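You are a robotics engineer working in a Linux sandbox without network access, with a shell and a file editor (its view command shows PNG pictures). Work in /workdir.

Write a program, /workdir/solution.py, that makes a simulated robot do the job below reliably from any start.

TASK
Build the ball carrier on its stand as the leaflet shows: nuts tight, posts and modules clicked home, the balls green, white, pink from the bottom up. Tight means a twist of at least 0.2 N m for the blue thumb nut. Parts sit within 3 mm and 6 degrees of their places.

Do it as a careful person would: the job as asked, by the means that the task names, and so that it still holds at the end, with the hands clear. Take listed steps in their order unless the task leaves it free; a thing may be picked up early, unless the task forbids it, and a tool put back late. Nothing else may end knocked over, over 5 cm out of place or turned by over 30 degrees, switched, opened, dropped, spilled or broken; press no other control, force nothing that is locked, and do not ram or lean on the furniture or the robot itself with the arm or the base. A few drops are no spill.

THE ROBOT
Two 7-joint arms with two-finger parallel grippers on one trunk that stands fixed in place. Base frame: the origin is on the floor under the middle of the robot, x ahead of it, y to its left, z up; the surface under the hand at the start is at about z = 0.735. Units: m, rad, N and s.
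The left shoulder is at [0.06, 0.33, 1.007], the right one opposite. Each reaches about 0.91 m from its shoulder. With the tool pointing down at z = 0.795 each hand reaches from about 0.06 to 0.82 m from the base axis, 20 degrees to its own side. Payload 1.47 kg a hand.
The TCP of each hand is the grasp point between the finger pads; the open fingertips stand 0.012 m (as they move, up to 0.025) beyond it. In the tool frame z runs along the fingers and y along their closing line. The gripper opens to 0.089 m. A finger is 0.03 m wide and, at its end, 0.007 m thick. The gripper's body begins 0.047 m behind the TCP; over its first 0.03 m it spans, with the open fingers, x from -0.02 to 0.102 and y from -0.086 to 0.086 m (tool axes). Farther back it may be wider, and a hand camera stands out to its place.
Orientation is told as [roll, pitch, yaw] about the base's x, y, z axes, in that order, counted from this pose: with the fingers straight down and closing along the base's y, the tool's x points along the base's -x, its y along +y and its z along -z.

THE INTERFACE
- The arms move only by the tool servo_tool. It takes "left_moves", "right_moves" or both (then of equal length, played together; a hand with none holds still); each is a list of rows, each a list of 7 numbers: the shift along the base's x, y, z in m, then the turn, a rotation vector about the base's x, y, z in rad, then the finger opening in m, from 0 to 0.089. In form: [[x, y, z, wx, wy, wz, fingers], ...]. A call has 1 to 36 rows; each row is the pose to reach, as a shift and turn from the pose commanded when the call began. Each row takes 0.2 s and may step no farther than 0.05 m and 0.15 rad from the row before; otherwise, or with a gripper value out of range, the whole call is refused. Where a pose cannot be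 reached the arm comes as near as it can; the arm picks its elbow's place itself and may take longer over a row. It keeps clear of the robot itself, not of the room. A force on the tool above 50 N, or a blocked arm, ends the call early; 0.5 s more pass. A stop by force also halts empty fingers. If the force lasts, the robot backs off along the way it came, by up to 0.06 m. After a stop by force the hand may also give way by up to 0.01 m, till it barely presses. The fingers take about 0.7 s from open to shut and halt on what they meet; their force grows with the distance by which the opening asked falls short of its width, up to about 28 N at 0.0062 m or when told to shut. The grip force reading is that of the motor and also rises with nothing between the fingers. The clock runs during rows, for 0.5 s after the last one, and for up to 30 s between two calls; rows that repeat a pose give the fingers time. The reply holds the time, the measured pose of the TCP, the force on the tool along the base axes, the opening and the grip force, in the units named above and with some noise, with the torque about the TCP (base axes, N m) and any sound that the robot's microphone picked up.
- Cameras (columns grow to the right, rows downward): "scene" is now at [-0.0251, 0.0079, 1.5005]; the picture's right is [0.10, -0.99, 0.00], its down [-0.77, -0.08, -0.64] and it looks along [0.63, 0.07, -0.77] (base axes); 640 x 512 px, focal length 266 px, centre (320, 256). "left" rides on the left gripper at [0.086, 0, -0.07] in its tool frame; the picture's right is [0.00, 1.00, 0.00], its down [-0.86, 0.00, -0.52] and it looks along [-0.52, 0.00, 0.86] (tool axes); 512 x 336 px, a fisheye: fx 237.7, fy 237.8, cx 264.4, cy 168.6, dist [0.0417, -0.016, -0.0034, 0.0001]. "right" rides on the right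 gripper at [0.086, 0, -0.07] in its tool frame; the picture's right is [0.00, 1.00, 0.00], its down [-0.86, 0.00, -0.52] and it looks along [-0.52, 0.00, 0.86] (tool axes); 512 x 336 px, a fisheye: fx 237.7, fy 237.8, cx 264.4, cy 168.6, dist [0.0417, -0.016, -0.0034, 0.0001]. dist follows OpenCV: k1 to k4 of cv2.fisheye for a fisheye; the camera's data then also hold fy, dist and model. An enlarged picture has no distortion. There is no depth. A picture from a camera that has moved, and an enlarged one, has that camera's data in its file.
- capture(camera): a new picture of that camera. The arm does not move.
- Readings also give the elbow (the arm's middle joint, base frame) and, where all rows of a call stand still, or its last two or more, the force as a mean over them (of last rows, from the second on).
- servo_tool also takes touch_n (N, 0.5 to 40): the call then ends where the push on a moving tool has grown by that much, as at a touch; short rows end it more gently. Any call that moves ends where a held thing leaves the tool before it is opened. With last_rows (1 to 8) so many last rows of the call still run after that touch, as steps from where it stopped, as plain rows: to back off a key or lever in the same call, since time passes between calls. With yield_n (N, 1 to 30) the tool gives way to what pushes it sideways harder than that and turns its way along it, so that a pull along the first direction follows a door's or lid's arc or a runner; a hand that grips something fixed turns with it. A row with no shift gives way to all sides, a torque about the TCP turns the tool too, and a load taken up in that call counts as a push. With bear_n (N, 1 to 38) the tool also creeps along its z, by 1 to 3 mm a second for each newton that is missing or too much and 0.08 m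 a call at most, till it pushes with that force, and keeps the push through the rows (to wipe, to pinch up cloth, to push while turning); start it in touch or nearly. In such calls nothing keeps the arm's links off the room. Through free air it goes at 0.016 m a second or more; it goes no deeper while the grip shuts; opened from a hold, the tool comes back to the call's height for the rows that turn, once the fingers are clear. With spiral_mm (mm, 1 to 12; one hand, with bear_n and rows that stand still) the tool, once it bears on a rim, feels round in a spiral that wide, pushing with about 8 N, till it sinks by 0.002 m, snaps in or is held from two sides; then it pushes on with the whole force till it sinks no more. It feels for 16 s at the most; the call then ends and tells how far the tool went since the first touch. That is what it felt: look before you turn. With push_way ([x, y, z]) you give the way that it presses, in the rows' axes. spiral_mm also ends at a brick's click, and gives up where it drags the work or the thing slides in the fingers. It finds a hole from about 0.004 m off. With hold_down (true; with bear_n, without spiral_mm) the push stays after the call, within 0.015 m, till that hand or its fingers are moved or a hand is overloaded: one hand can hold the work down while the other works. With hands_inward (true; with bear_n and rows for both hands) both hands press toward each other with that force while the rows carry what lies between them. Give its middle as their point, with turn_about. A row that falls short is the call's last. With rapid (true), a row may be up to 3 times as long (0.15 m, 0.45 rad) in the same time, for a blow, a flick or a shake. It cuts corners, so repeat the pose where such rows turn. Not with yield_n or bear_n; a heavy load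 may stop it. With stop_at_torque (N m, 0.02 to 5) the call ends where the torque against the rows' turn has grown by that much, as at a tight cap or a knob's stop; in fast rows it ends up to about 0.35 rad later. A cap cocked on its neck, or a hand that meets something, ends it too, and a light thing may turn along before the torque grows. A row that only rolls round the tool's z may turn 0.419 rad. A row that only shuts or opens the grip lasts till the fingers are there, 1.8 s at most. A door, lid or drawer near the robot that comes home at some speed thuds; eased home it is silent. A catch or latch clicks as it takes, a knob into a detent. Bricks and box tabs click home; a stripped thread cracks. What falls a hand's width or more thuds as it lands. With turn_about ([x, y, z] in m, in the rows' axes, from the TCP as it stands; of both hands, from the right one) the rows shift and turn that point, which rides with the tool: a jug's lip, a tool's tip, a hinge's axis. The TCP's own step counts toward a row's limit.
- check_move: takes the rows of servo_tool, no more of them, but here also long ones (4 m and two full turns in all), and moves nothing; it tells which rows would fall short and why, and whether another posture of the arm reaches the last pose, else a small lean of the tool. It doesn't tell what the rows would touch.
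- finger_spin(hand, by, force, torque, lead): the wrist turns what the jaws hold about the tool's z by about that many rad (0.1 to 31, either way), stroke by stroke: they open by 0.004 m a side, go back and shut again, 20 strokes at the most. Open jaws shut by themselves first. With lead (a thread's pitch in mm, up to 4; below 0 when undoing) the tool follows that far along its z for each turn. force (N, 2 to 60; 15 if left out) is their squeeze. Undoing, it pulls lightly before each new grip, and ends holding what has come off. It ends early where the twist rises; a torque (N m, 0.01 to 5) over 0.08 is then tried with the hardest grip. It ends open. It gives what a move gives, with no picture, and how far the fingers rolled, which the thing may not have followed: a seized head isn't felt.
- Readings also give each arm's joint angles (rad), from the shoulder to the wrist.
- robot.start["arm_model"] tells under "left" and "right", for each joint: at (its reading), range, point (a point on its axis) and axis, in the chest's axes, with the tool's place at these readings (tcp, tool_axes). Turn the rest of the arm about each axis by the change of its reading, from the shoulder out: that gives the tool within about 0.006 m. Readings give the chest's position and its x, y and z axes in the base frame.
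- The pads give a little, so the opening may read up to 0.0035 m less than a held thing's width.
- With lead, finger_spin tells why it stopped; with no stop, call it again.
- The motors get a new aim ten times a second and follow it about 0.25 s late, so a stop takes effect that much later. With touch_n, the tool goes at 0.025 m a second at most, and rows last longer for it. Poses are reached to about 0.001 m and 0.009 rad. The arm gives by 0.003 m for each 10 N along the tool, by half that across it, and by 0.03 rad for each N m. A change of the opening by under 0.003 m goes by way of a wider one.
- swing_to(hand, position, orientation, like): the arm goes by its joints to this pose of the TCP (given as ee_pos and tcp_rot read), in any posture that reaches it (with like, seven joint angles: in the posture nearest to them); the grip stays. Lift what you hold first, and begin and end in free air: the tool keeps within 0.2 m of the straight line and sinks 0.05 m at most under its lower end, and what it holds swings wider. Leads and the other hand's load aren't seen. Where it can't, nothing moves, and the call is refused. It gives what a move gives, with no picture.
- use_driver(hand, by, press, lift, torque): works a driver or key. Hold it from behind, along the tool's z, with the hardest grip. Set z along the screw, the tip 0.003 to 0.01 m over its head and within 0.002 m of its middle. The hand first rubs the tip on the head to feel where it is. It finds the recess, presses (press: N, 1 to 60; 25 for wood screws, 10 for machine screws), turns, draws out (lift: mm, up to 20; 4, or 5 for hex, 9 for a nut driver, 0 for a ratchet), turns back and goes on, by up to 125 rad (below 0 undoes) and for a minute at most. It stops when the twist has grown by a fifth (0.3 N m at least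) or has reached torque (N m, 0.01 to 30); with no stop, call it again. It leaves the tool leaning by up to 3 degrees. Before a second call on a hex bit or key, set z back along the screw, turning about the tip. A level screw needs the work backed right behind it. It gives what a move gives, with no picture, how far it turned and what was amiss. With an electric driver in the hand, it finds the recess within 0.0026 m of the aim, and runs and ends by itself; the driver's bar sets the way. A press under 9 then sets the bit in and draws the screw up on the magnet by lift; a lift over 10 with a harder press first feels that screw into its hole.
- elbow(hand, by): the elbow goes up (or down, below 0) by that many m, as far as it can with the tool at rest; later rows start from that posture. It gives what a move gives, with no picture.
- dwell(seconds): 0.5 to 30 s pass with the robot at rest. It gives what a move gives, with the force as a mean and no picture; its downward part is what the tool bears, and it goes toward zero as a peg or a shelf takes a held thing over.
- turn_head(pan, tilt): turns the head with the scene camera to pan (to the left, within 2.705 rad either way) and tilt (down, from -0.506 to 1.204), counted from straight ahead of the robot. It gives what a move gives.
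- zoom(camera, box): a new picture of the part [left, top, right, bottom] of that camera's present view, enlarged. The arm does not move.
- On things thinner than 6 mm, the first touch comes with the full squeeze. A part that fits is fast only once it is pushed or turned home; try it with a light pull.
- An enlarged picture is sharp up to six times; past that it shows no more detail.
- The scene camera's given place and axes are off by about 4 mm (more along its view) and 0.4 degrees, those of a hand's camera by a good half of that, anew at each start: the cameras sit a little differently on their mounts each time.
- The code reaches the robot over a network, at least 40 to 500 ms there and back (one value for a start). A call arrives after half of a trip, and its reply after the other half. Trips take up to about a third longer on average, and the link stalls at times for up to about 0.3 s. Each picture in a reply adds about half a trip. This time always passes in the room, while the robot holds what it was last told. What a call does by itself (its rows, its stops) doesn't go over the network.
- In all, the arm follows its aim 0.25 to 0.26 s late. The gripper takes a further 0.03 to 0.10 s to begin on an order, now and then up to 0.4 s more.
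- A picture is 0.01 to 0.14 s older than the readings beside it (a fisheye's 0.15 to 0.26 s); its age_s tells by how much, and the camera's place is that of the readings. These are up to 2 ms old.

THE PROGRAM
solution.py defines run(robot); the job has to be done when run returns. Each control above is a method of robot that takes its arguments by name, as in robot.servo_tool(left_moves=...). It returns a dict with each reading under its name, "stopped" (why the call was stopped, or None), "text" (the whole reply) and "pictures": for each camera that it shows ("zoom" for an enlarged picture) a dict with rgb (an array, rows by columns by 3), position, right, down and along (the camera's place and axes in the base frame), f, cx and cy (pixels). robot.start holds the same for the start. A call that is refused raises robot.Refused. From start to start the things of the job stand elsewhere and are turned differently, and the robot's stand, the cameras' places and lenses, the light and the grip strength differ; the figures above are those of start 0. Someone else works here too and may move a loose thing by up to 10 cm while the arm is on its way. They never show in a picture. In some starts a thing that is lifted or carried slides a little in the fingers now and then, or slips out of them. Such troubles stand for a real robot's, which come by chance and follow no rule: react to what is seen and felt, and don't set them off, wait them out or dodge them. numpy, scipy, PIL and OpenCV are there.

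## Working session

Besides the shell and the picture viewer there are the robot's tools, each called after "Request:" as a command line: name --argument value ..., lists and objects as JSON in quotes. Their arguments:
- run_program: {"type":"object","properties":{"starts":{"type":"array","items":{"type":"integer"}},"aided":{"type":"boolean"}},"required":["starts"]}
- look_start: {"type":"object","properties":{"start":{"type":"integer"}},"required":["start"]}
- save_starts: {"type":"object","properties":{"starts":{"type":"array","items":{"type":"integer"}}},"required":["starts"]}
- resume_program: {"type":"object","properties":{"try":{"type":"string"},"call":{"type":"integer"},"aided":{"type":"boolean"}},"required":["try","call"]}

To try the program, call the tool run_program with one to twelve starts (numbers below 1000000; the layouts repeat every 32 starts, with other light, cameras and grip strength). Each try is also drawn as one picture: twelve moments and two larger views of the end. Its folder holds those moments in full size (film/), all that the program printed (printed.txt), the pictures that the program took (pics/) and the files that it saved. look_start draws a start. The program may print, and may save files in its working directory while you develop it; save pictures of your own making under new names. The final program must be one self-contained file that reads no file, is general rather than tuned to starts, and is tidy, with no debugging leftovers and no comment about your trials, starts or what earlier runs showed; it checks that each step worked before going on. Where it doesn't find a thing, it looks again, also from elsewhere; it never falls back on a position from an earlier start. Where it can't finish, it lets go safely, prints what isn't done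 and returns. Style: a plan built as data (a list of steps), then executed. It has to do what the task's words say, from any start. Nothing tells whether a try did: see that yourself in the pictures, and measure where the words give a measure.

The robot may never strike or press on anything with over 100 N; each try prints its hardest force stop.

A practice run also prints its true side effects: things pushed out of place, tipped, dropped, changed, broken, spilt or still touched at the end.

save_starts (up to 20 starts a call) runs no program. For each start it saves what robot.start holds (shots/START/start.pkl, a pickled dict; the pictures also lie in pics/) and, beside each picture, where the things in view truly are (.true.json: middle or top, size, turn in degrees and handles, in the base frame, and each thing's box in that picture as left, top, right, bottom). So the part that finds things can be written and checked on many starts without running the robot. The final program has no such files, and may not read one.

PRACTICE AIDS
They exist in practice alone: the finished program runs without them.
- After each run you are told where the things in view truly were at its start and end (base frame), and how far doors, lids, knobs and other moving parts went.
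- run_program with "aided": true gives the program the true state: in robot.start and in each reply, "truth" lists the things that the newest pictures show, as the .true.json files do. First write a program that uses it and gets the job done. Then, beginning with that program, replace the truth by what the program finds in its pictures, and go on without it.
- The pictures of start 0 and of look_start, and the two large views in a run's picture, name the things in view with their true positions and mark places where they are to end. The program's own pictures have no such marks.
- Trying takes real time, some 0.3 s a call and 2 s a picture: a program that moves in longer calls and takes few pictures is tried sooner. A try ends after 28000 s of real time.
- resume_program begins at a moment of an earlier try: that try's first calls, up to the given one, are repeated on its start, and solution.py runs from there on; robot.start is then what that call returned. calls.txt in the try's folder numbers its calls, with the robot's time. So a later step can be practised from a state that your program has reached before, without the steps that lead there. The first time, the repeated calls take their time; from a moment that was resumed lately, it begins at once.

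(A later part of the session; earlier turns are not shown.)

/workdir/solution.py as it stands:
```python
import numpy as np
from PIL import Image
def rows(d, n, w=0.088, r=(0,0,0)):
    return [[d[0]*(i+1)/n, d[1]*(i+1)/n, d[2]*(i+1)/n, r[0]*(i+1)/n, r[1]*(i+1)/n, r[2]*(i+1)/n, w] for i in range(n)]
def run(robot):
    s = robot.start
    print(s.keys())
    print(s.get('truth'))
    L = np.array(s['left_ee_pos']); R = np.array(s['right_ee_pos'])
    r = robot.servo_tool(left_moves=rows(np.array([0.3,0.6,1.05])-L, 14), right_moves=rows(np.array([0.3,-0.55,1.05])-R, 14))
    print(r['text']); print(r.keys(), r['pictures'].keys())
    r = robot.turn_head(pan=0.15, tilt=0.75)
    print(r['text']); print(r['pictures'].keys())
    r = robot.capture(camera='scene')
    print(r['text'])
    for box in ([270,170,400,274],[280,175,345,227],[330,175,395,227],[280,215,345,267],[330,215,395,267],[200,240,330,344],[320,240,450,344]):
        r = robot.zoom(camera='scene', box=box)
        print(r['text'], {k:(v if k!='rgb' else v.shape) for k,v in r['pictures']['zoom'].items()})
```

View /workdir/runs/003_start0/film.png

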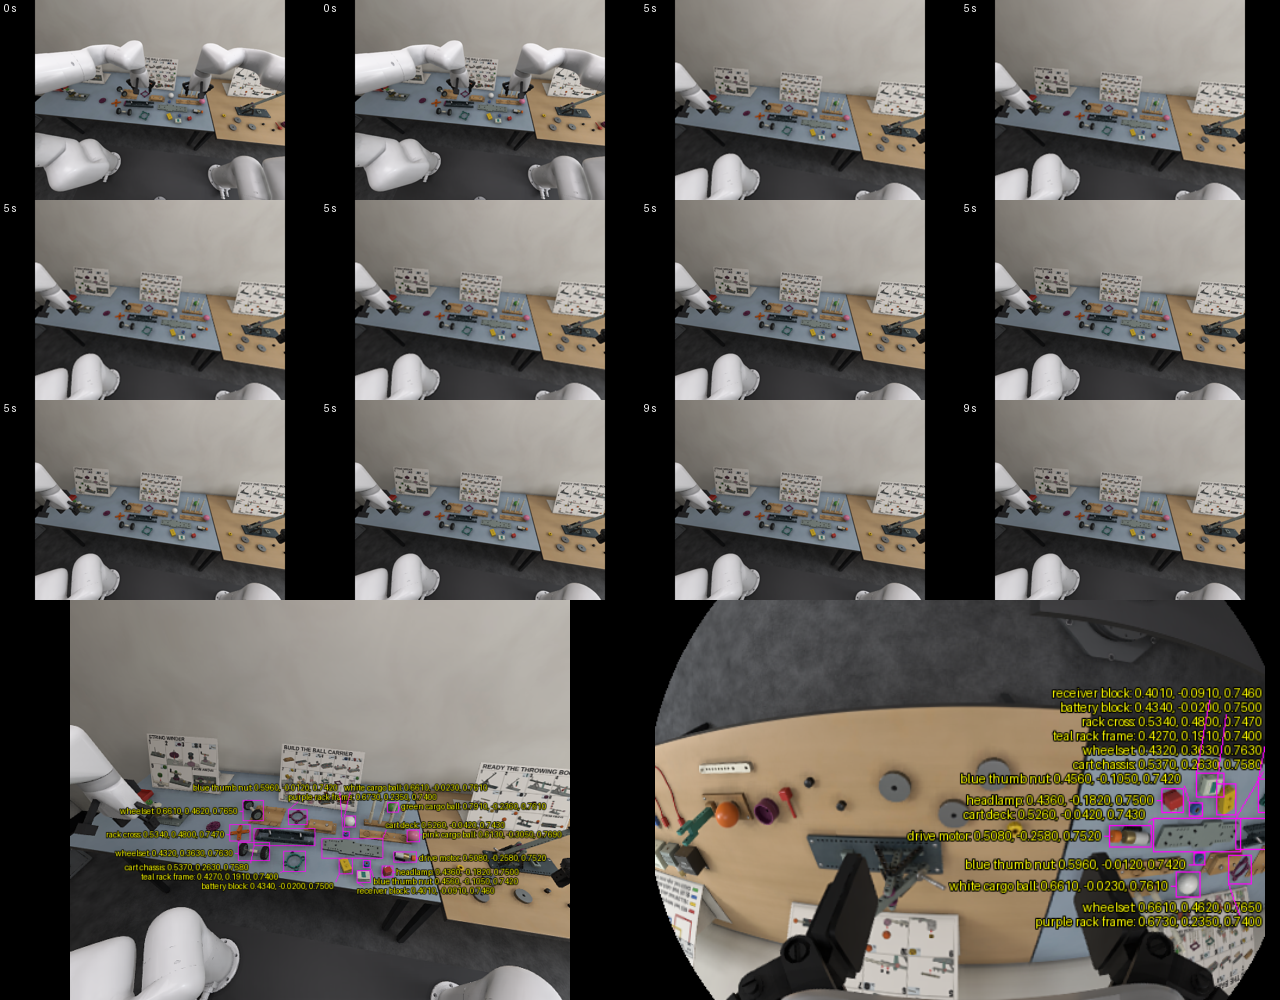

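View /workdir/runs/003_start0/pics/005_zoom.png

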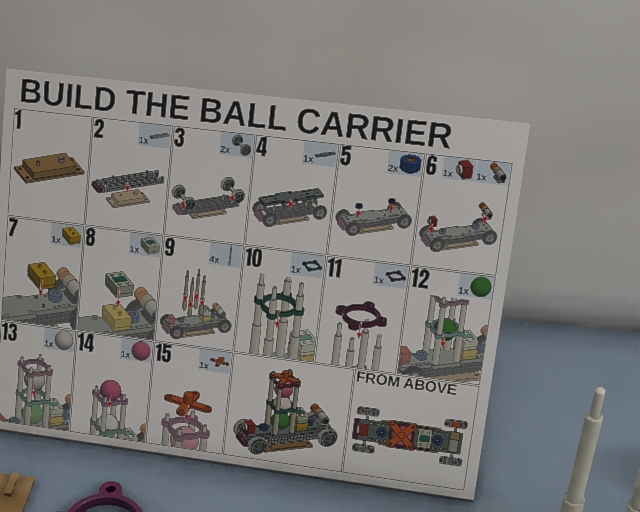

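View /workdir/runs/003_start0/pics/010_zoom.png

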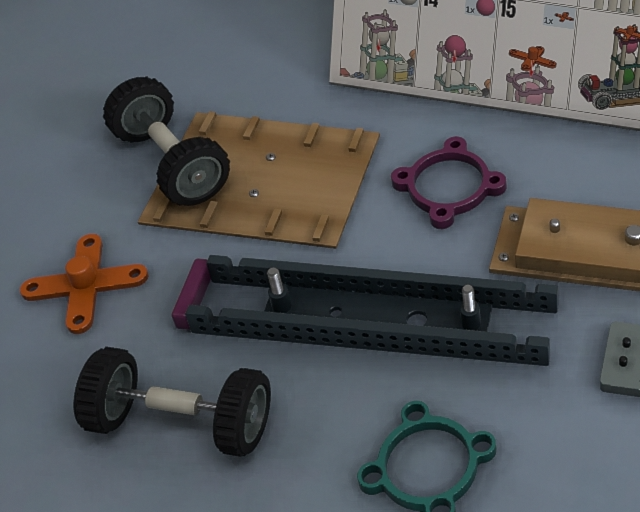

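View /workdir/runs/003_start0/pics/011_zoom.png

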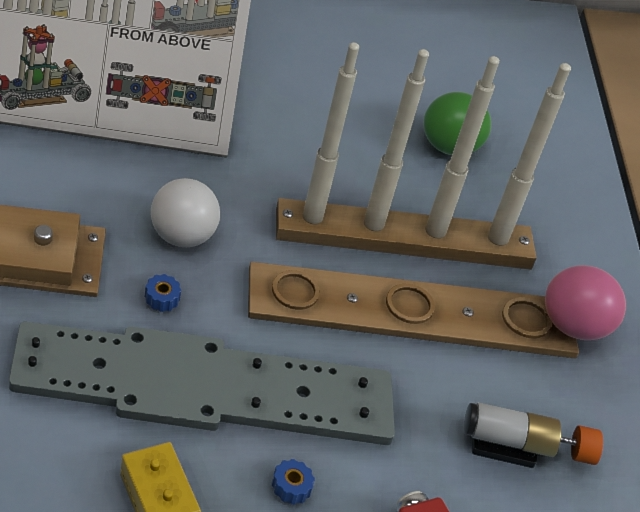

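```bash
cd /workdir; mkdir -p dev; cat > dev/geo.py <<'EOF'
import json, numpy as np, cv2
def load(path):
    j = json.load(open(path.replace('.png','.json')))
    p = {k:(np.array(v) if isinstance(v,list) else v) for k,v in j.items()}
    p['rgb'] = cv2.imread(path)[:,:,::-1].copy()
    return p
def ray(p,u,v):
    x=(u-p['cx'])/p['f']; y=(v-p['cy'])/p.get('fy',p['f'])
    if p.get('model')=='fisheye':
        td=np.hypot(x,y); t=td; k=p['dist']
        for _ in range(10): t=td/(1+k[0]*t**2+k[1]*t**4+k[2]*t**6+k[3]*t**8)
        s=np.tan(t)/max(td,1e-9); x*=s;y*=s
    d=p['along']+x*p['right']+y*p['down']
    return d/np.linalg.norm(d)
def hit(p,u,v,z):
    d=ray(p,u,v); return p['position']+d*(z-p['position'][2])/d[2]
def tri(obs):
    A=np.zeros((3,3)); b=np.zeros(3)
    for p,u,v in obs:
        d=ray(p,u,v); M=np.eye(3)-np.outer(d,d); A+=M; b+=M@p['position']
    return np.linalg.solve(A,b)
EOF
python -c "
import sys; sys.path.insert(0,'dev')
from geo import *
p=load('runs/003_start0/pics/010_zoom.png'); q=load('runs/003_start0/pics/011_zoom.png'); l=load('runs/003_start0/pics/005_zoom.png')
print('leaflet', hit(p,331,82,0.735), hit(q,228,156,0.735))
print('stand', hit(p,491,272,0.738), hit(q,98,295,0.738), hit(q,105,227,0.738))
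print('posts', hit(q,314,218,0.75), hit(q,502,240,0.75))
print('rings', hit(q,296,290,0.745), hit(q,527,316,0.745))
print('top ray', ray(l,528,123), ray(l,474,498))
"
python - <<'EOF'
import json
for s in range(20):
    t=json.load(open(f'/workdir/shots/{s}/pics/000_scene.true.json'))['things']
    print(s, '; '.join(f"{x['name'].replace(' rack frame','').replace(' cargo ball','').replace('blue thumb ','').replace('cart ','').replace(' block','')} {x['centre'][0]:.2f},{x['centre'][1]:.2f},{x['centre'][2]:.3f}/{x['yaw']:.0f}/{x['tilt']}" for x in t))
EOF
```

```text
leaflet [0.76220073 0.35752186 0.735     ] [ 0.73655157 -0.06103134  0.735     ]
stand [0.57724246 0.17790039 0.738     ] [0.57802535 0.03013676 0.738     ] [0.64371085 0.03102964 0.738     ]
posts [ 0.66617617 -0.12601069  0.75      ] [ 0.6652531  -0.26500157  0.75      ]
rings [ 0.59871813 -0.11233506  0.745     ] [ 0.59989795 -0.27560462  0.745     ]
top ray [ 0.86685982 -0.07632094 -0.49267551] [ 0.69758111 -0.0673888  -0.71332976]
0 chassis 0.54,0.26,0.758/-87/0; wheelset 0.43,0.36,0.763/-1/0; wheelset 0.66,0.46,0.765/-41/2; deck 0.53,-0.04,0.743/-91/0; teal 0.43,0.19,0.740/-108/0; purple 0.67,0.23,0.740/140/0; green 0.79,-0.24,0.761/-53/0; white 0.66,-0.02,0.761/99/0; pink 0.61,-0.30,0.769/81/0; rack cross 0.53,0.48,0.747/64/0; nut 0.46,-0.10,0.742/48/0; nut 0.60,-0.01,0.742/75/0; drive motor 0.51,-0.26,0.752/173/0; battery 0.43,-0.02,0.750/115/0; receiver 0.40,-0.09,0.746/-175/0; headlamp 0.44,-0.18,0.750/-156/0
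1 chassis 0.54,0.34,0.758/-90/0; wheelset 0.83,0.58,0.763/-94/0; wheelset 0.68,0.33,0.763/70/0; deck 0.51,0.01,0.743/-86/0; teal 0.43,0.31,0.740/-98/0; purple 0.41,0.41,0.740/-97/0; green 0.70,-0.22,0.761/-28/0; white 0.72,0.22,0.761/31/0; pink 0.74,-0.11,0.761/-151/0; rack cross 0.50,0.54,0.747/-160/0; nut 0.40,0.50,0.742/-118/0; nut 0.71,0.14,0.742/-118/0; drive motor 0.42,-0.20,0.752/131/0; battery 0.40,0.06,0.750/77/0; receiver 0.52,-0.17,0.746/-160/0; headlamp 0.55,-0.24,0.750/67/0
2 chassis 0.47,0.25,0.758/-82/0; wheelset 0.57,0.33,0.765/1/2; wheelset 0.65,0.29,0.765/178/2; deck 0.47,-0.07,0.743/-88/0; teal 0.36,0.40,0.740/98/0; purple 0.36,0.17,0.740/-8/0; green 0.36,-0.15,0.761/-54/0; white 0.56,-0.11,0.769/90/0; pink 0.38,-0.25,0.761/45/0; rack cross 0.46,0.50,0.747/42/0; nut 0.63,-0.08,0.742/-78/0; nut 0.66,0.10,0.742/76/0; drive motor 0.50,-0.33,0.752/-100/0; battery 0.36,-0.03,0.750/15/0; receiver 0.65,0.01,0.746/60/0; headlamp 0.74,-0.32,0.750/7/0
3 chassis 0.43,0.21,0.758/-95/0; wheelset 0.55,0.48,0.763/-76/87; wheelset 0.52,0.19,0.763/33/86; deck 0.43,-0.10,0.743/-92/0; teal 0.60,0.09,0.740/88/0; purple 0.33,0.27,0.740/-89/0; green 0.43,-0.29,0.761/163/0; white 0.31,-0.12,0.761/-18/0; pink 0.35,-0.35,0.761/-17/0; rack cross 0.33,0.41,0.747/171/0; nut 0.32,0.12,0.742/67/0; nut 0.34,0.07,0.742/-45/0; drive motor 0.76,-0.32,0.752/67/0; battery 0.58,-0.08,0.750/32/0; receiver 0.34,-0.20,0.746/-70/0; headlamp 0.32,0.01,0.750/-135/0
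4 chassis 0.54,0.44,0.758/92/0; wheelset 0.74,0.50,0.763/34/0; wheelset 0.71,0.27,0.763/107/176; deck 0.52,0.04,0.743/-90/0; teal 0.41,0.14,0.740/-22/0; purple 0.45,0.35,0.740/-97/0; green 0.49,-0.23,0.761/-159/0; white 0.87,-0.12,0.761/115/0; pink 0.77,0.00,0.761/86/74; rack cross 0.44,0.48,0.747/-39/0; nut 0.69,0.17,0.742/-149/0; nut 0.36,0.35,0.742/-160/0; drive motor 0.78,-0.26,0.752/82/0; battery 0.43,-0.02,0.750/-115/0; receiver 0.74,-0.05,0.746/-180/0; headlamp 0.42,-0.09,0.750/-114/0
5 chassis 0.43,0.17,0.758/-89/0; wheelset 0.58,0.34,0.765/-90/7; wheelset 0.61,0.12,0.763/-6/0; deck 0.43,-0.15,0.743/-92/0; teal 0.35,0.08,0.740/93/0; purple 0.33,0.19,0.740/58/0; green 0.55,-0.45,0.761/-167/0; white 0.32,-0.34,0.761/-27/0; pink 0.56,-0.09,0.761/-71/0; rack cross 0.46,0.41,0.747/178/0; nut 0.29,-0.21,0.742/128/0; nut 0.58,-0.01,0.742/-120/0; drive motor 0.42,-0.37,0.752/71/0; battery 0.31,-0.01,0.750/11/0; receiver 0.38,-0.43,0.746/92/0; headlamp 0.73,-0.27,0.750/69/0
6 chassis 0.59,0.25,0.758/-86/0; wheelset 0.78,0.38,0.765/-22/38; wheelset 0.74,0.24,0.763/-78/0; deck 0.58,-0.10,0.743/-90/0; teal 0.47,0.11,0.740/-66/0; purple 0.46,0.24,0.740/-22/0; green 0.80,-0.20,0.761/59/0; white 0.58,-0.40,0.761/80/0; pink 0.75,-0.11,0.761/-59/0; rack cross 0.46,-0.02,0.747/-20/0; nut 0.43,0.32,0.742/-77/0; nut 0.45,-0.24,0.742/-145/0; drive motor 0.48,-0.33,0.752/42/0; battery 0.57,-0.28,0.750/143/0; receiver 0.48,-0.15,0.746/-82/0; headlamp 0.74,0.00,0.750/-58/0
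7 chassis 0.42,0.18,0.758/-92/0; wheelset 0.63,0.38,0.765/-96/2; wheelset 0.56,0.29,0.767/-90/2; deck 0.40,-0.14,0.743/-90/0; teal 0.31,0.09,0.740/120/0; purple 0.32,0.35,0.740/175/0; green 0.50,-0.27,0.769/3/11; white 0.59,0.17,0.761/-141/0; pink 0.41,-0.38,0.761/160/0; rack cross 0.42,0.41,0.747/44/0; nut 0.33,0.18,0.742/60/0; nut 0.35,0.28,0.742/-8/0; drive motor 0.66,-0.24,0.752/28/0; battery 0.58,-0.07,0.750/63/0; receiver 0.31,-0.20,0.746/-174/0; headlamp 0.39,-0.31,0.750/19/0
8 chassis 0.45,0.47,0.758/-91/0; wheelset 0.53,0.58,0.765/-5/2; wheelset 0.57,0.36,0.763/-102/113; deck 0.43,0.04,0.743/-95/0; teal 0.33,0.30,0.740/26/0; purple 0.62,0.29,0.740/-69/0; green 0.31,-0.21,0.761/119/0; white 0.31,-0.02,0.761/129/0; pink 0.49,-0.23,0.761/-55/0; rack cross 0.32,0.41,0.747/-63/0; nut 0.58,0.07,0.742/-149/0; nut 0.61,0.17,0.742/-65/0; drive motor 0.39,-0.13,0.752/-80/0; battery 0.33,0.14,0.750/-120/0; receiver 0.29,-0.12,0.746/-19/0; headlamp 0.30,0.05,0.750/79/0
9 chassis 0.45,0.25,0.758/-95/0; wheelset 0.69,0.44,0.763/-177/0; wheelset 0.61,0.34,0.767/-90/2; deck 0.47,-0.07,0.743/-92/0; teal 0.62,0.22,0.740/73/0; purple 0.34,0.28,0.740/122/0; green 0.63,-0.06,0.761/169/0; white 0.61,-0.36,0.761/45/0; pink 0.66,0.11,0.761/41/0; rack cross 0.49,0.47,0.747/172/0; nut 0.56,-0.01,0.742/-77/0; nut 0.35,-0.32,0.742/-86/0; drive motor 0.70,-0.29,0.752/-46/0; battery 0.38,-0.11,0.750/123/0; receiver 0.35,0.04,0.746/41/0; headlamp 0.45,-0.28,0.750/179/0
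10 chassis 0.53,0.33,0.758/-88/0; wheelset 0.65,0.53,0.765/-158/2; wheelset 0.66,0.39,0.767/-90/2; deck 0.48,-0.02,0.743/-81/0; teal 0.41,0.19,0.740/50/0; purple 0.43,0.32,0.740/-54/0; green 0.43,-0.21,0.761/-48/0; white 0.75,-0.25,0.761/-179/0; pink 0.67,-0.31,0.761/131/0; rack cross 0.47,0.54,0.747/9/0; nut 0.60,0.04,0.742/130/0; nut 0.39,-0.06,0.742/-138/0; drive motor 0.80,-0.16,0.752/80/0; battery 0.70,0.17,0.750/-67/0; receiver 0.68,0.03,0.746/71/0; headlamp 0.55,-0.27,0.750/19/0
11 chassis 0.52,0.22,0.758/-93/0; wheelset 0.71,0.27,0.765/109/161; wheelset 0.54,0.44,0.763/-167/0; deck 0.51,-0.07,0.743/-90/0; teal 0.42,0.10,0.740/-108/0; purple 0.42,0.28,0.740/-114/0; green 0.62,-0.38,0.761/39/0; white 0.74,-0.27,0.761/142/0; pink 0.51,-0.36,0.761/-163/0; rack cross 0.42,0.45,0.747/36/0; nut 0.40,-0.20,0.742/14/0; nut 0.68,0.21,0.742/-130/0; drive motor 0.51,-0.25,0.752/103/0; battery 0.61,0.20,0.750/-134/0; receiver 0.70,-0.08,0.746/-56/0; headlamp 0.41,-0.03,0.750/-56/0
12 chassis 0.43,0.24,0.758/-94/0; wheelset 0.55,0.32,0.767/0/22; wheelset 0.60,-0.02,0.763/-178/0; deck 0.42,-0.10,0.743/-91/0; teal 0.33,0.10,0.740/-178/0; purple 0.33,0.30,0.740/-72/0; green 0.36,-0.32,0.761/-59/63; white 0.28,-0.33,0.761/95/70; pink 0.41,-0.25,0.761/-5/86; rack cross 0.69,0.42,0.747/-21/0; nut 0.58,0.14,0.742/54/0; nut 0.53,-0.08,0.742/95/0; drive motor 0.45,-0.38,0.752/-96/0; battery 0.28,-0.11,0.750/-120/0; receiver 0.64,-0.14,0.746/-17/0; headlamp 0.73,-0.28,0.750/23/0
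13 chassis 0.47,0.34,0.758/-89/0; wheelset 0.73,0.57,0.763/-127/0; wheelset 0.61,0.39,0.767/-90/2; deck 0.46,-0.01,0.743/-98/0; teal 0.38,0.33,0.740/-143/0; purple 0.66,0.22,0.740/-48/0; green 0.74,-0.19,0.761/44/0; white 0.56,-0.32,0.761/-162/0; pink 0.65,0.07,0.761/-175/0; rack cross 0.37,0.21,0.747/-170/0; nut 0.36,-0.12,0.742/-13/0; nut 0.34,0.07,0.742/-77/0; drive motor 0.46,-0.20,0.752/-71/0; battery 0.34,-0.01,0.750/-97/0; receiver 0.58,0.01,0.746/87/0; headlamp 0.67,-0.27,0.750/-19/0
14 chassis 0.43,0.28,0.758/-87/0; wheelset 0.55,0.58,0.763/-30/105; wheelset 0.44,0.57,0.763/99/4; deck 0.42,-0.01,0.743/88/0; teal 0.33,0.25,0.740/-88/0; purple 0.53,0.29,0.740/139/0; green 0.60,-0.31,0.761/144/0; white 0.29,-0.14,0.761/-164/0; pink 0.51,-0.14,0.769/90/0; rack cross 0.34,0.47,0.747/-167/0; nut 0.32,-0.04,0.742/39/0; nut 0.59,0.06,0.742/166/0; drive motor 0.59,-0.01,0.752/-97/0; battery 0.63,0.18,0.750/-165/0; receiver 0.33,0.15,0.746/144/0; headlamp 0.42,-0.20,0.750/-164/0
15 chassis 0.58,0.25,0.758/-92/0; wheelset 0.72,0.54,0.763/-159/0; wheelset 0.71,0.29,0.765/46/96; deck 0.51,-0.04,0.743/-83/0; teal 0.46,0.20,0.740/-86/0; purple 0.48,0.32,0.740/45/0; green 0.74,-0.32,0.761/113/0; white 0.59,-0.31,0.761/-167/0; pink 0.86,-0.24,0.761/-97/0; rack cross 0.52,0.50,0.747/-176/0; nut 0.78,0.07,0.742/98/0; nut 0.60,-0.03,0.742/-114/0; drive motor 0.55,-0.23,0.752/-106/0; battery 0.74,0.18,0.750/-12/0; receiver 0.51,-0.31,0.746/-45/0; headlamp 0.44,-0.26,0.750/24/0
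16 chassis 0.48,0.34,0.758/-95/0; wheelset 0.70,0.58,0.763/-140/0; wheelset 0.58,0.37,0.765/-14/2; deck 0.48,0.01,0.743/-91/0; teal 0.35,0.21,0.740/-42/0; purple 0.38,0.55,0.740/144/0; green 0.62,-0.30,0.761/-124/0; white 0.79,-0.25,0.761/-58/0; pink 0.46,-0.18,0.761/10/0; rack cross 0.37,0.39,0.747/-156/0; nut 0.37,-0.15,0.742/148/0; nut 0.34,0.32,0.742/-88/0; drive motor 0.40,0.08,0.752/-13/0; battery 0.65,-0.00,0.750/-81/0; receiver 0.33,0.10,0.746/81/0; headlamp 0.38,-0.24,0.750/-67/0
17 chassis 0.50,0.34,0.758/94/0; wheelset 0.71,0.55,0.763/-36/0; wheelset 0.63,0.24,0.763/-104/0; deck 0.47,-0.05,0.743/-89/0; teal 0.34,0.14,0.740/27/0; purple 0.36,0.38,0.740/-158/0; green 0.69,-0.29,0.761/-27/0; white 0.66,0.02,0.761/-166/0; pink 0.44,0.14,0.761/-82/0; rack cross 0.39,0.49,0.747/106/0; nut 0.33,-0.14,0.742/167/0; nut 0.34,0.24,0.742/-15/0; drive motor 0.40,-0.25,0.752/169/0; battery 0.38,-0.07,0.750/72/0; receiver 0.32,-0.23,0.746/-11/0; headlamp 0.49,-0.25,0.750/74/0
18 chassis 0.44,0.26,0.758/-88/0; wheelset 0.70,0.50,0.763/-165/0; wheelset 0.63,0.31,0.763/-36/94; deck 0.41,-0.04,0.743/-90/0; teal 0.31,0.12,0.740/-159/0; purple 0.34,0.32,0.740/-117/0; green 0.46,-0.28,0.761/-55/0; white 0.68,-0.29,0.761/106/0; pink 0.75,-0.16,0.761/-147/0; rack cross 0.40,0.47,0.747/-134/0; nut 0.33,-0.06,0.742/-75/0; nut 0.31,0.02,0.742/-7/0; drive motor 0.60,-0.06,0.752/-98/0; battery 0.36,-0.26,0.750/136/0; receiver 0.33,-0.13,0.746/-68/0; headlamp 0.62,0.05,0.750/-149/0
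19 chassis 0.48,0.21,0.758/-92/0; wheelset 0.46,0.48,0.763/-23/166; wheelset 0.68,0.37,0.765/20/7; deck 0.46,-0.14,0.743/-97/0; teal 0.38,0.08,0.740/-77/0; purple 0.61,0.20,0.740/-158/0; green 0.69,-0.31,0.761/-127/0; white 0.53,-0.38,0.761/32/0; pink 0.71,-0.40,0.761/49/0; rack cross 0.40,0.46,0.747/60/0; nut 0.55,-0.07,0.742/-78/0; nut 0.36,-0.29,0.742/144/0; drive motor 0.73,-0.22,0.752/55/0; battery 0.34,-0.03,0.750/43/0; receiver 0.34,-0.20,0.746/174/0; headlamp 0.45,-0.32,0.750/-129/0
```

```bash
cd /workdir; cat > dev/xlib.py <<'EOF'
import numpy as np, cv2
from scipy.spatial.transform import Rotation as Rot
R0 = np.diag([-1.0, 1.0, -1.0])
def toolR(roll=0, pitch=0, yaw=0):
    return Rot.from_euler('xyz', [roll, pitch, yaw]).as_matrix() @ R0
class X:
    def __init__(s, robot):
        s.r = robot; s.last = robot.start
        s.w = {h: min(0.089, s.last[h+'_gripper_width']) for h in ('left','right')}
    def pose(s, h):
        return np.array(s.last[h+'_ee_pos']), toolR(*s.last[h+'_tcp_rot'])
    def call(s, name, **k):
        r = getattr(s.r, name)(**k)
        if 'left_ee_pos' in r: s.last = r
        return r
    def show(s, h, tag=''):
        r = s.last
        print(tag, 't', r['clock'], h, r[h+'_ee_pos'], r[h+'_tcp_rot'], 'F', r[h+'_contact_force'], 'M', r[h+'_moment'], 'w', r[h+'_gripper_width'], r[h+'_finger_force'], 'q', r[h+'_joint angles'], 'STOP' if r['stopped'] else '', r['stopped'] or '')
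    def extra(s):
        keep = [l for l in s.last['text'].split('\n') if not l.startswith(('left_','right_','chest','head','clock','left joints','right joints'))]
        if keep: print('   ', keep)
    def go(s, h, p=None, R=None, w=None, step=0.04, rstep=0.12, n=None, hold=0, **k):
        p0, Rc = s.pose(h)
        d = np.zeros(3) if p is None else np.array(p)-p0
        rv = np.zeros(3) if R is None else Rot.from_matrix(R @ Rc.T).as_rotvec()
        if w is not None: s.w[h] = w
        n = n or max(1, int(np.ceil(max(np.linalg.norm(d)/step, np.linalg.norm(rv)/rstep))))
        n = min(n, 36-hold)
        rows = [[*map(float, d*(i+1)/n), *map(float, rv*(i+1)/n), float(s.w[h])] for i in range(n)]
        rows += [rows[-1]]*hold
        r = s.call('servo_tool', **{h+'_moves': rows}, **k)
        s.show(h); s.extra()
        return r
    def rel(s, h, d, **k):
        return s.go(h, s.pose(h)[0]+np.array(d), **k)
    def pic(s, cam, box=None):
        if box is None: return s.r.capture(camera=cam)['pictures'][cam]
        return s.r.zoom(camera=cam, box=box)['pictures']['zoom']
    def camto(s, h, campos, R):
        return s.go(h, np.array(campos) - R @ np.array([0.086,0,-0.07]), R)
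EOF
cat > dev/e1.py <<'EOF'
def run(robot):
    x = X(robot)
    x.go('right', [0.3,-0.4,1.05])
    for y in (0.27,0.15,0.03):
      for z,pit in ((1.0,-0.45),):
        x.camto('left', [0.56,y,z], toolR(0,pit,0))
        x.pic('left')
        for b in ([164,60,364,190],[164,150,364,280]):
            x.pic('left', b)
EOF
cat dev/xlib.py dev/e1.py > solution.py
```

```text
(no output)
```

Request:
run_program --starts '[0]' --aided true

```text
start 0: the program ran to its end; ended at 13 s after 13 calls; force stops 0; side effects: none; picture: runs/004_start0/film.png
truly, at the start (base frame, m): cart chassis middle [0.537, 0.263, 0.758], turned -87.0 degrees; wheelset middle [0.432, 0.363, 0.763], turned -1.0 degrees; wheelset middle [0.661, 0.462, 0.765], turned -41.0 degrees; cart deck middle [0.526, -0.042, 0.743], turned -91.0 degrees; teal rack frame middle [0.427, 0.191, 0.74], turned -108.0 degrees; purple rack frame middle [0.673, 0.235, 0.74], turned 140.0 degrees; green cargo ball middle [0.791, -0.236, 0.761], turned -53.0 degrees; white cargo ball middle [0.661, -0.023, 0.761], turned 99.0 degrees; pink cargo ball middle [0.613, -0.305, 0.769], turned 81.0 degrees; rack cross middle [0.534, 0.48, 0.747], turned 64.0 degrees; blue thumb nut middle [0.456, -0.105, 0.742], turned 48.0 degrees; blue thumb nut middle [0.596, -0.012, 0.742], turned 75.0 degrees; drive motor middle [0.508, -0.258, 0.752], turned 173.0 degrees; battery block middle [0.434, -0.02, 0.75], turned 115.0 degrees; receiver block middle [0.401, -0.091, 0.746], turned -175.0 degrees; headlamp middle [0.436, -0.182, 0.75], turned -156.0 degrees
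truly, at the end (base frame, m): cart chassis middle [0.537, 0.263, 0.758], turned -87.0 degrees; wheelset middle [0.432, 0.363, 0.763], turned -1.0 degrees; wheelset middle [0.661, 0.462, 0.765], turned -41.0 degrees; cart deck middle [0.526, -0.042, 0.743], turned -91.0 degrees; teal rack frame middle [0.427, 0.191, 0.74], turned -108.0 degrees; purple rack frame middle [0.673, 0.235, 0.74], turned 140.0 degrees; green cargo ball middle [0.791, -0.236, 0.761], turned -53.0 degrees; white cargo ball middle [0.661, -0.023, 0.761], turned 99.0 degrees; pink cargo ball middle [0.613, -0.305, 0.769], turned 81.0 degrees; rack cross middle [0.534, 0.48, 0.747], turned 64.0 degrees; blue thumb nut middle [0.456, -0.105, 0.742], turned 48.0 degrees; blue thumb nut middle [0.596, -0.012, 0.742], turned 75.0 degrees; drive motor middle [0.508, -0.258, 0.752], turned 173.0 degrees; battery block middle [0.434, -0.02, 0.75], turned 115.0 degrees; receiver block middle [0.401, -0.091, 0.746], turned -175.0 degrees; headlamp middle [0.436, -0.182, 0.75], turned -156.0 degrees
 t 2.5 right [0.301, -0.3987, 1.0499] [0.001, -0.003, 0.002] F [0.0, 0.2, -0.5] M [-0.02, 0.01, 0.01] w 0.0888 0.1 q [0.922, -1.173, -0.634, 2.4, -0.593, 1.785, -2.644]  
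 t 4.7 left [0.6704, 0.2699, 0.9759] [0.002, -0.445, -0.002] F [-0.4, 0.3, 0.7] M [0.01, 0.04, 0.0] w 0.0886 0.1 q [0.482, 0.209, -0.394, 1.941, 0.056, 0.564, -3.068]  
 t 7.7 left [0.6684, 0.1522, 0.973] [-0.003, -0.456, 0.009] F [-0.2, 1.3, -0.2] M [-0.02, -0.01, 0.01] w 0.0886 0.1 q [0.628, 0.283, -0.34, 1.848, -0.082, 0.592, -2.756]  
 t 11.5 left [0.6655, 0.0267, 0.9773] [0.0, -0.452, -0.004] F [0.4, -0.8, 0.1] M [-0.02, -0.04, -0.01] w 0.0886 0.0 q [0.744, 0.443, -0.276, 1.592, -0.148, 0.73, -2.538]
```

```bash
cd /workdir; ls runs/004_start0/pics/*.png; cat > dev/mont.py <<'EOF'
import sys, cv2, numpy as np
out=sys.argv[1]; cols=int(sys.argv[2]); sc=float(sys.argv[3]); ims=[cv2.imread(f) for f in sys.argv[4:]]
ims=[cv2.resize(i,None,fx=sc,fy=sc,interpolation=cv2.INTER_AREA if sc<1 else cv2.INTER_CUBIC) for i in ims]
for i,f in zip(ims,sys.argv[4:]): cv2.putText(i,f.split('/')[-1][:-4] if 'shots' not in f else f.split('/')[1],(3,14),0,0.45,(0,255,255),1)
H=max(i.shape[0] for i in ims); W=max(i.shape[1] for i in ims)
rows=(len(ims)+cols-1)//cols
M=np.zeros((rows*H,cols*W,3),np.uint8)
for k,i in enumerate(ims): M[k//cols*H:k//cols*H+i.shape[0],k%cols*W:k%cols*W+i.shape[1]]=i
cv2.imwrite(out,M)
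EOF
python dev/mont.py /tmp/m.png 3 1 $(ls runs/004_start0/pics/*.png | tail -9)
```

```text
runs/004_start0/pics/000_left.png
runs/004_start0/pics/000_right.png
runs/004_start0/pics/000_scene.png
runs/004_start0/pics/003_left.png
runs/004_start0/pics/004_zoom.png
runs/004_start0/pics/006_zoom.png
runs/004_start0/pics/008_left.png
runs/004_start0/pics/009_zoom.png
runs/004_start0/pics/010_zoom.png
runs/004_start0/pics/013_left.png
runs/004_start0/pics/014_zoom.png
runs/004_start0/pics/015_zoom.png
```

View /tmp/m.png

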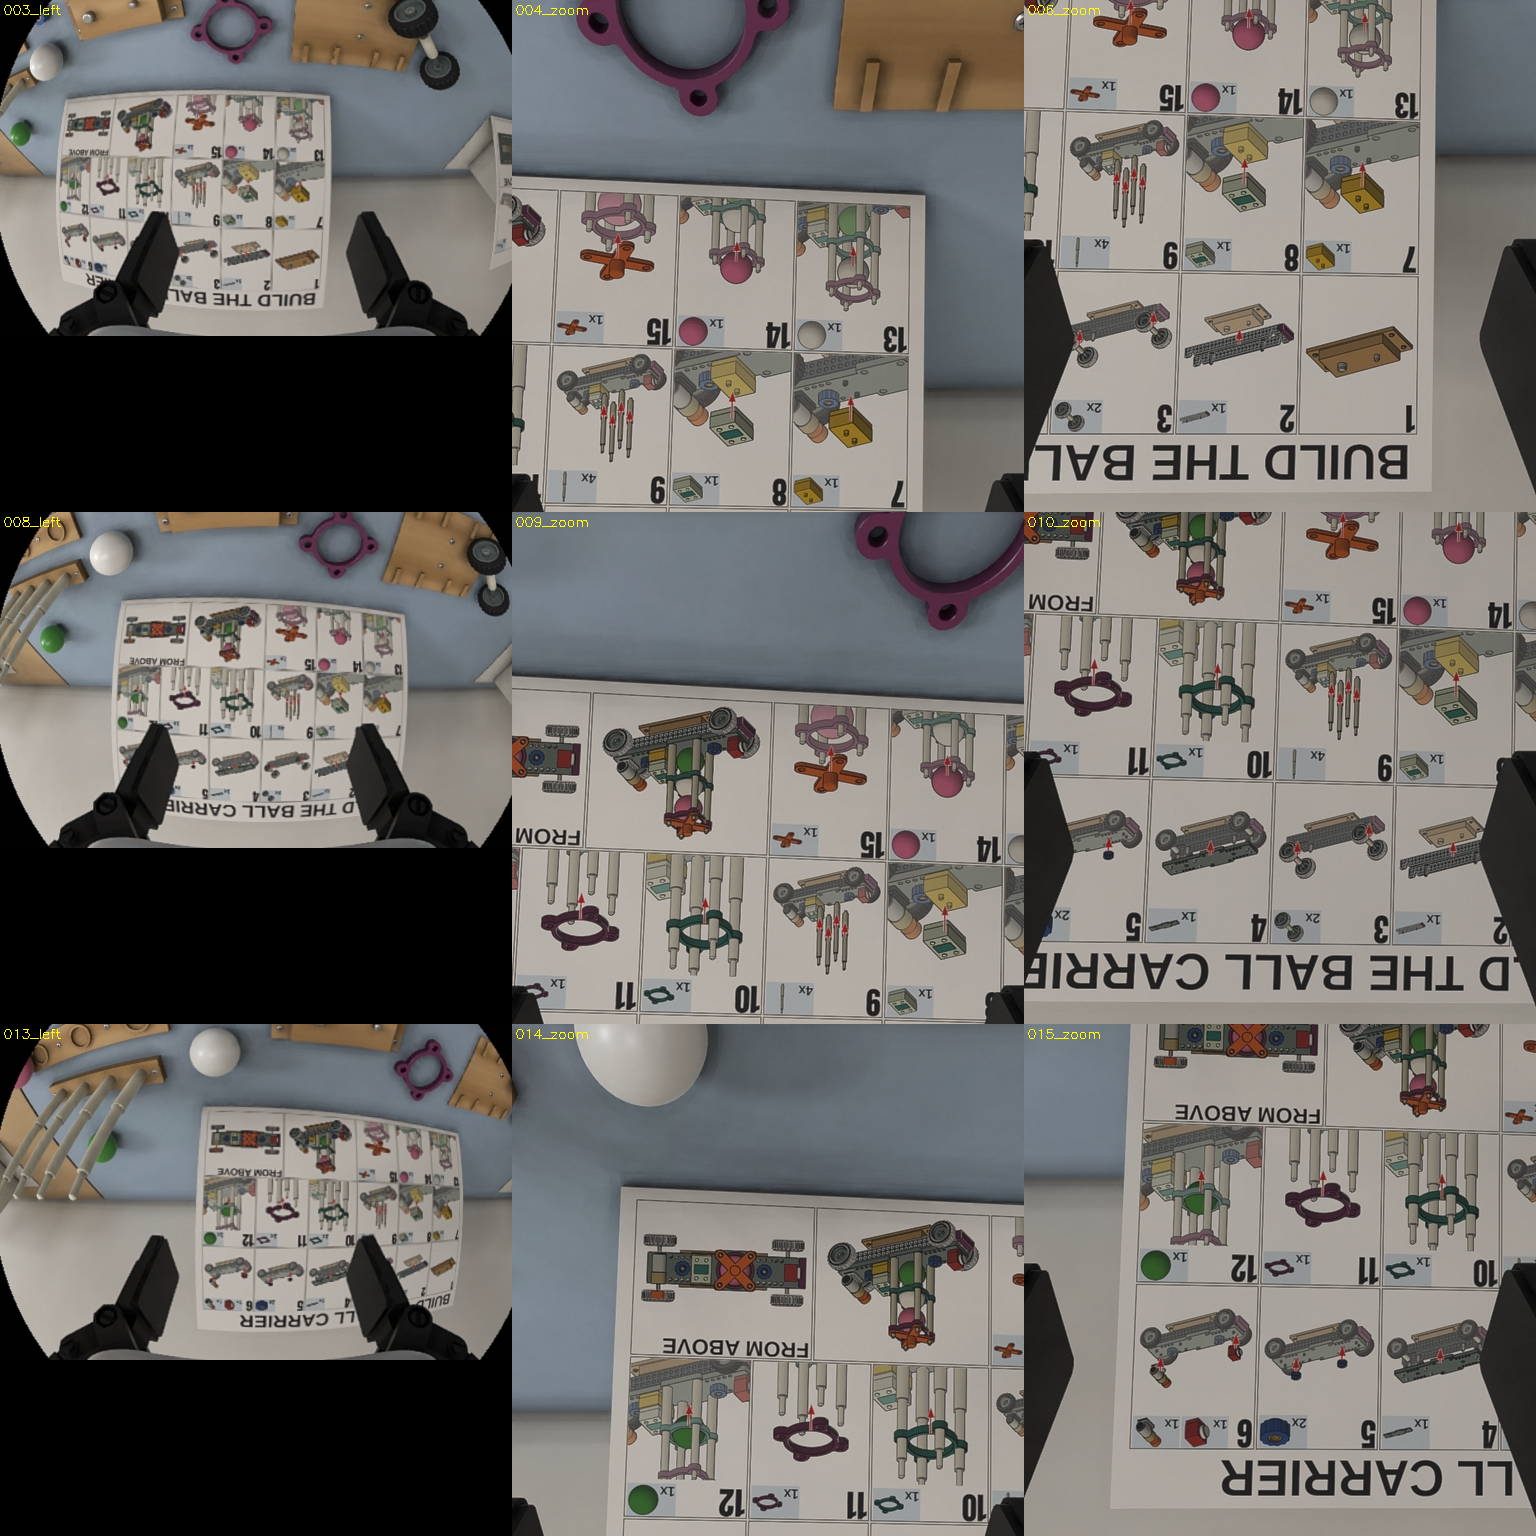

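```bash
cd /workdir; cat >> dev/xlib.py <<'EOF'
def project(p, P):
    d = np.array(P) - p['position']
    x, y, z = d @ p['right'], d @ p['down'], d @ p['along']
    if p.get('model') == 'fisheye':
        r = np.hypot(x, y); t = np.arctan2(r, z); k = p['dist']
        td = t*(1+k[0]*t**2+k[1]*t**4+k[2]*t**6+k[3]*t**8)
        return p['cx']+p['f']*td*x/r, p['cy']+p['fy']*td*y/r
    return p['cx']+p['f']*x/z, p['cy']+p['f']*y/z
def box(u, v, half):
    return [int(u-half), int(v-half*0.8), int(u+half), int(v+half*0.8)]
EOF
cat > dev/e1.py <<'EOF'
def run(robot):
    x = X(robot)
    x.go('right', [0.3,-0.4,1.05])
    x.camto('left', [0.56,0.27,1.0], toolR(0,-0.45,0))
    for u,v in ((250,255),(200,255),(200,195),(295,195),(248,195)):
        x.pic('left', box(u,v,36))
    x.camto('left', [0.56,0.03,1.0], toolR(0,-0.45,0))
    for u,v in ((245,118),(322,118),(230,250),(280,250),(325,240)):
        x.pic('left', box(u,v,45))
    R = toolR(0,0.545,0)
    for c in ([0.61,0.105],[0.537,0.33],[0.537,0.19],[0.526,0.03],[0.526,-0.11],[0.43,0.36],[0.43,0.19],[0.43,-0.05]):
        x.camto('left', [c[0],c[1],0.95], R)
        x.pic('left', box(264,168,95))
EOF
cat dev/xlib.py dev/e1.py > solution.py
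```

```text
(no output)
```

Request:
run_program --starts '[0]'

```text
start 0: the program ran to its end; ended at 35 s after 29 calls; force stops 0; side effects: none; picture: runs/005_start0/film.png
truly, at the start (base frame, m): cart chassis middle [0.537, 0.263, 0.758], turned -87.0 degrees; wheelset middle [0.432, 0.363, 0.763], turned -1.0 degrees; wheelset middle [0.661, 0.462, 0.765], turned -41.0 degrees; cart deck middle [0.526, -0.042, 0.743], turned -91.0 degrees; teal rack frame middle [0.427, 0.191, 0.74], turned -108.0 degrees; purple rack frame middle [0.673, 0.235, 0.74], turned 140.0 degrees; green cargo ball middle [0.791, -0.236, 0.761], turned -53.0 degrees; white cargo ball middle [0.661, -0.023, 0.761], turned 99.0 degrees; pink cargo ball middle [0.613, -0.305, 0.769], turned 81.0 degrees; rack cross middle [0.534, 0.48, 0.747], turned 64.0 degrees; blue thumb nut middle [0.456, -0.105, 0.742], turned 48.0 degrees; blue thumb nut middle [0.596, -0.012, 0.742], turned 75.0 degrees; drive motor middle [0.508, -0.258, 0.752], turned 173.0 degrees; battery block middle [0.434, -0.02, 0.75], turned 115.0 degrees; receiver block middle [0.401, -0.091, 0.746], turned -175.0 degrees; headlamp middle [0.436, -0.182, 0.75], turned -156.0 degrees
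truly, at the end (base frame, m): cart chassis middle [0.537, 0.263, 0.758], turned -87.0 degrees; wheelset middle [0.446, 0.292, 0.763], turned -142.0 degrees; wheelset middle [0.661, 0.462, 0.765], turned -41.0 degrees; cart deck middle [0.526, -0.042, 0.743], turned -91.0 degrees; teal rack frame middle [0.427, 0.191, 0.74], turned -108.0 degrees; purple rack frame middle [0.673, 0.235, 0.74], turned 140.0 degrees; green cargo ball middle [0.791, -0.236, 0.761], turned -53.0 degrees; white cargo ball middle [0.661, -0.023, 0.761], turned 99.0 degrees; pink cargo ball middle [0.613, -0.305, 0.769], turned 81.0 degrees; rack cross middle [0.534, 0.48, 0.747], turned 64.0 degrees; blue thumb nut middle [0.456, -0.105, 0.742], turned 48.0 degrees; blue thumb nut middle [0.596, -0.012, 0.742], turned 75.0 degrees; drive motor middle [0.508, -0.258, 0.752], turned 173.0 degrees; battery block middle [0.434, -0.02, 0.75], turned 115.0 degrees; receiver block middle [0.401, -0.091, 0.746], turned -175.0 degrees; headlamp middle [0.436, -0.182, 0.75], turned -156.0 degrees
 t 2.4 right [0.3005, -0.3984, 1.0499] [0.001, -0.003, 0.002] F [0.0, 0.3, -0.5] M [-0.03, 0.01, 0.01] w 0.0888 0.1 q [0.922, -1.175, -0.632, 2.402, -0.592, 1.785, -2.642]  
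 t 4.8 left [0.67, 0.2712, 0.9745] [0.002, -0.445, 0.0] F [-0.6, 0.7, 0.3] M [-0.03, 0.01, -0.03] w 0.0886 0.1 q [0.48, 0.209, -0.393, 1.944, 0.056, 0.56, -3.07]  
 t 9.6 left [0.668, 0.0301, 0.9729] [0.002, -0.456, 0.0] F [-0.4, 0.7, -0.3] M [0.03, -0.03, 0.04] w 0.0886 0.1 q [0.742, 0.45, -0.281, 1.595, -0.148, 0.717, -2.538]  
 t 14.4 left [0.6493, 0.0877, 0.8751] [-0.005, 0.321, -0.002] F [0.1, 0.0, -0.2] M [0.02, -0.02, 0.0] w 0.0886 0.1 q [0.347, 1.199, -0.017, 0.401, 0.131, 1.841, -2.787]  
    ['left hand out of reach, approached as far as the arm can: row 8 (row 8: the arm is stretched; short by 0.016 m and 0.122 rad)']
 t 17.2 left [0.575, 0.3312, 0.8453] [-0.003, 0.543, 0.0] F [-0.4, 0.0, 0.3] M [0.02, -0.03, -0.04] w 0.0886 0.0 q [-0.154, 0.761, 0.223, 1.3, -0.124, 1.639, -3.061]  
 t 19.3 left [0.5704, 0.1874, 0.8449] [0.003, 0.545, 0.003] F [-0.1, 0.2, 1.0] M [-0.02, -0.02, 0.01] w 0.0886 0.1 q [0.028, 0.82, 0.302, 1.222, -0.07, 1.653, -2.829]  
 t 21.6 left [0.5685, 0.0312, 0.8468] [0.002, 0.545, 0.0] F [0.4, -1.0, -0.7] M [0.02, 0.01, 0.02] w 0.0886 0.1 q [0.305, 1.119, 0.353, 0.696, -0.049, 1.834, -2.601]  
 t 23.3 left [0.567, 0.0122, 0.8453] [0.002, 0.546, 0.0] F [0.8, -0.1, -0.3] M [-0.05, 0.01, 0.03] w 0.0886 0.0 q [0.394, 1.302, 0.349, 0.347, -0.056, 1.984, -2.58]  
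    ['left hand out of reach, approached as far as the arm can: row 1 (row 1: the arm is stretched; short by 0.017 m and 0.0 rad)']
 t 27.6 left [0.468, 0.3609, 0.8478] [0.002, 0.544, 0.0] F [-0.5, 0.4, 0.1] M [-0.02, -0.01, 0.01] w 0.0886 0.0 q [-0.464, 0.426, 0.457, 1.878, -0.182, 1.435, -3.058]  
 t 30.7 left [0.4637, 0.1937, 0.8449] [0.0, 0.544, 0.0] F [0.3, -0.1, -0.2] M [0.0, -0.02, 0.01] w 0.0886 0.1 q [-0.244, 0.494, 0.574, 1.831, -0.087, 1.41, -2.761]  
 t 34.1 left [0.4689, -0.0545, 0.8435] [-0.007, 0.548, -0.004] F [0.4, -0.6, 0.3] M [0.0, -0.02, -0.03] w 0.0886 0.0 q [0.244, 0.911, 0.618, 1.213, -0.105, 1.543, -2.36]
```

```bash
cd /workdir; ls runs/005_start0/pics/*zoom.png | wc -l; python - <<'EOF'
import glob, cv2, numpy as np
fs=sorted(glob.glob('runs/005_start0/pics/*zoom.png'))
ims=[cv2.rotate(cv2.imread(f),cv2.ROTATE_180) for f in fs]
print([i.shape for i in ims])
def m(l,c):
    while len(l)%c: l=l+[np.zeros_like(l[0])]
    return np.vstack([np.hstack(l[i:i+c]) for i in range(0,len(l),c)])
cv2.imwrite('/tmp/m1.png',m(ims[:5],3)); cv2.imwrite('/tmp/m2.png',m(ims[5:10],3)); cv2.imwrite('/tmp/m3.png',m(ims[10:],3))
EOF
```

```text
18
[(512, 512, 3), (512, 512, 3), (512, 512, 3), (512, 512, 3), (512, 512, 3), (512, 512, 3), (512, 512, 3), (512, 512, 3), (512, 512, 3), (512, 512, 3), (512, 512, 3), (512, 512, 3), (512, 512, 3), (512, 512, 3), (512, 512, 3), (512, 512, 3), (512, 512, 3), (512, 512, 3)]
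```

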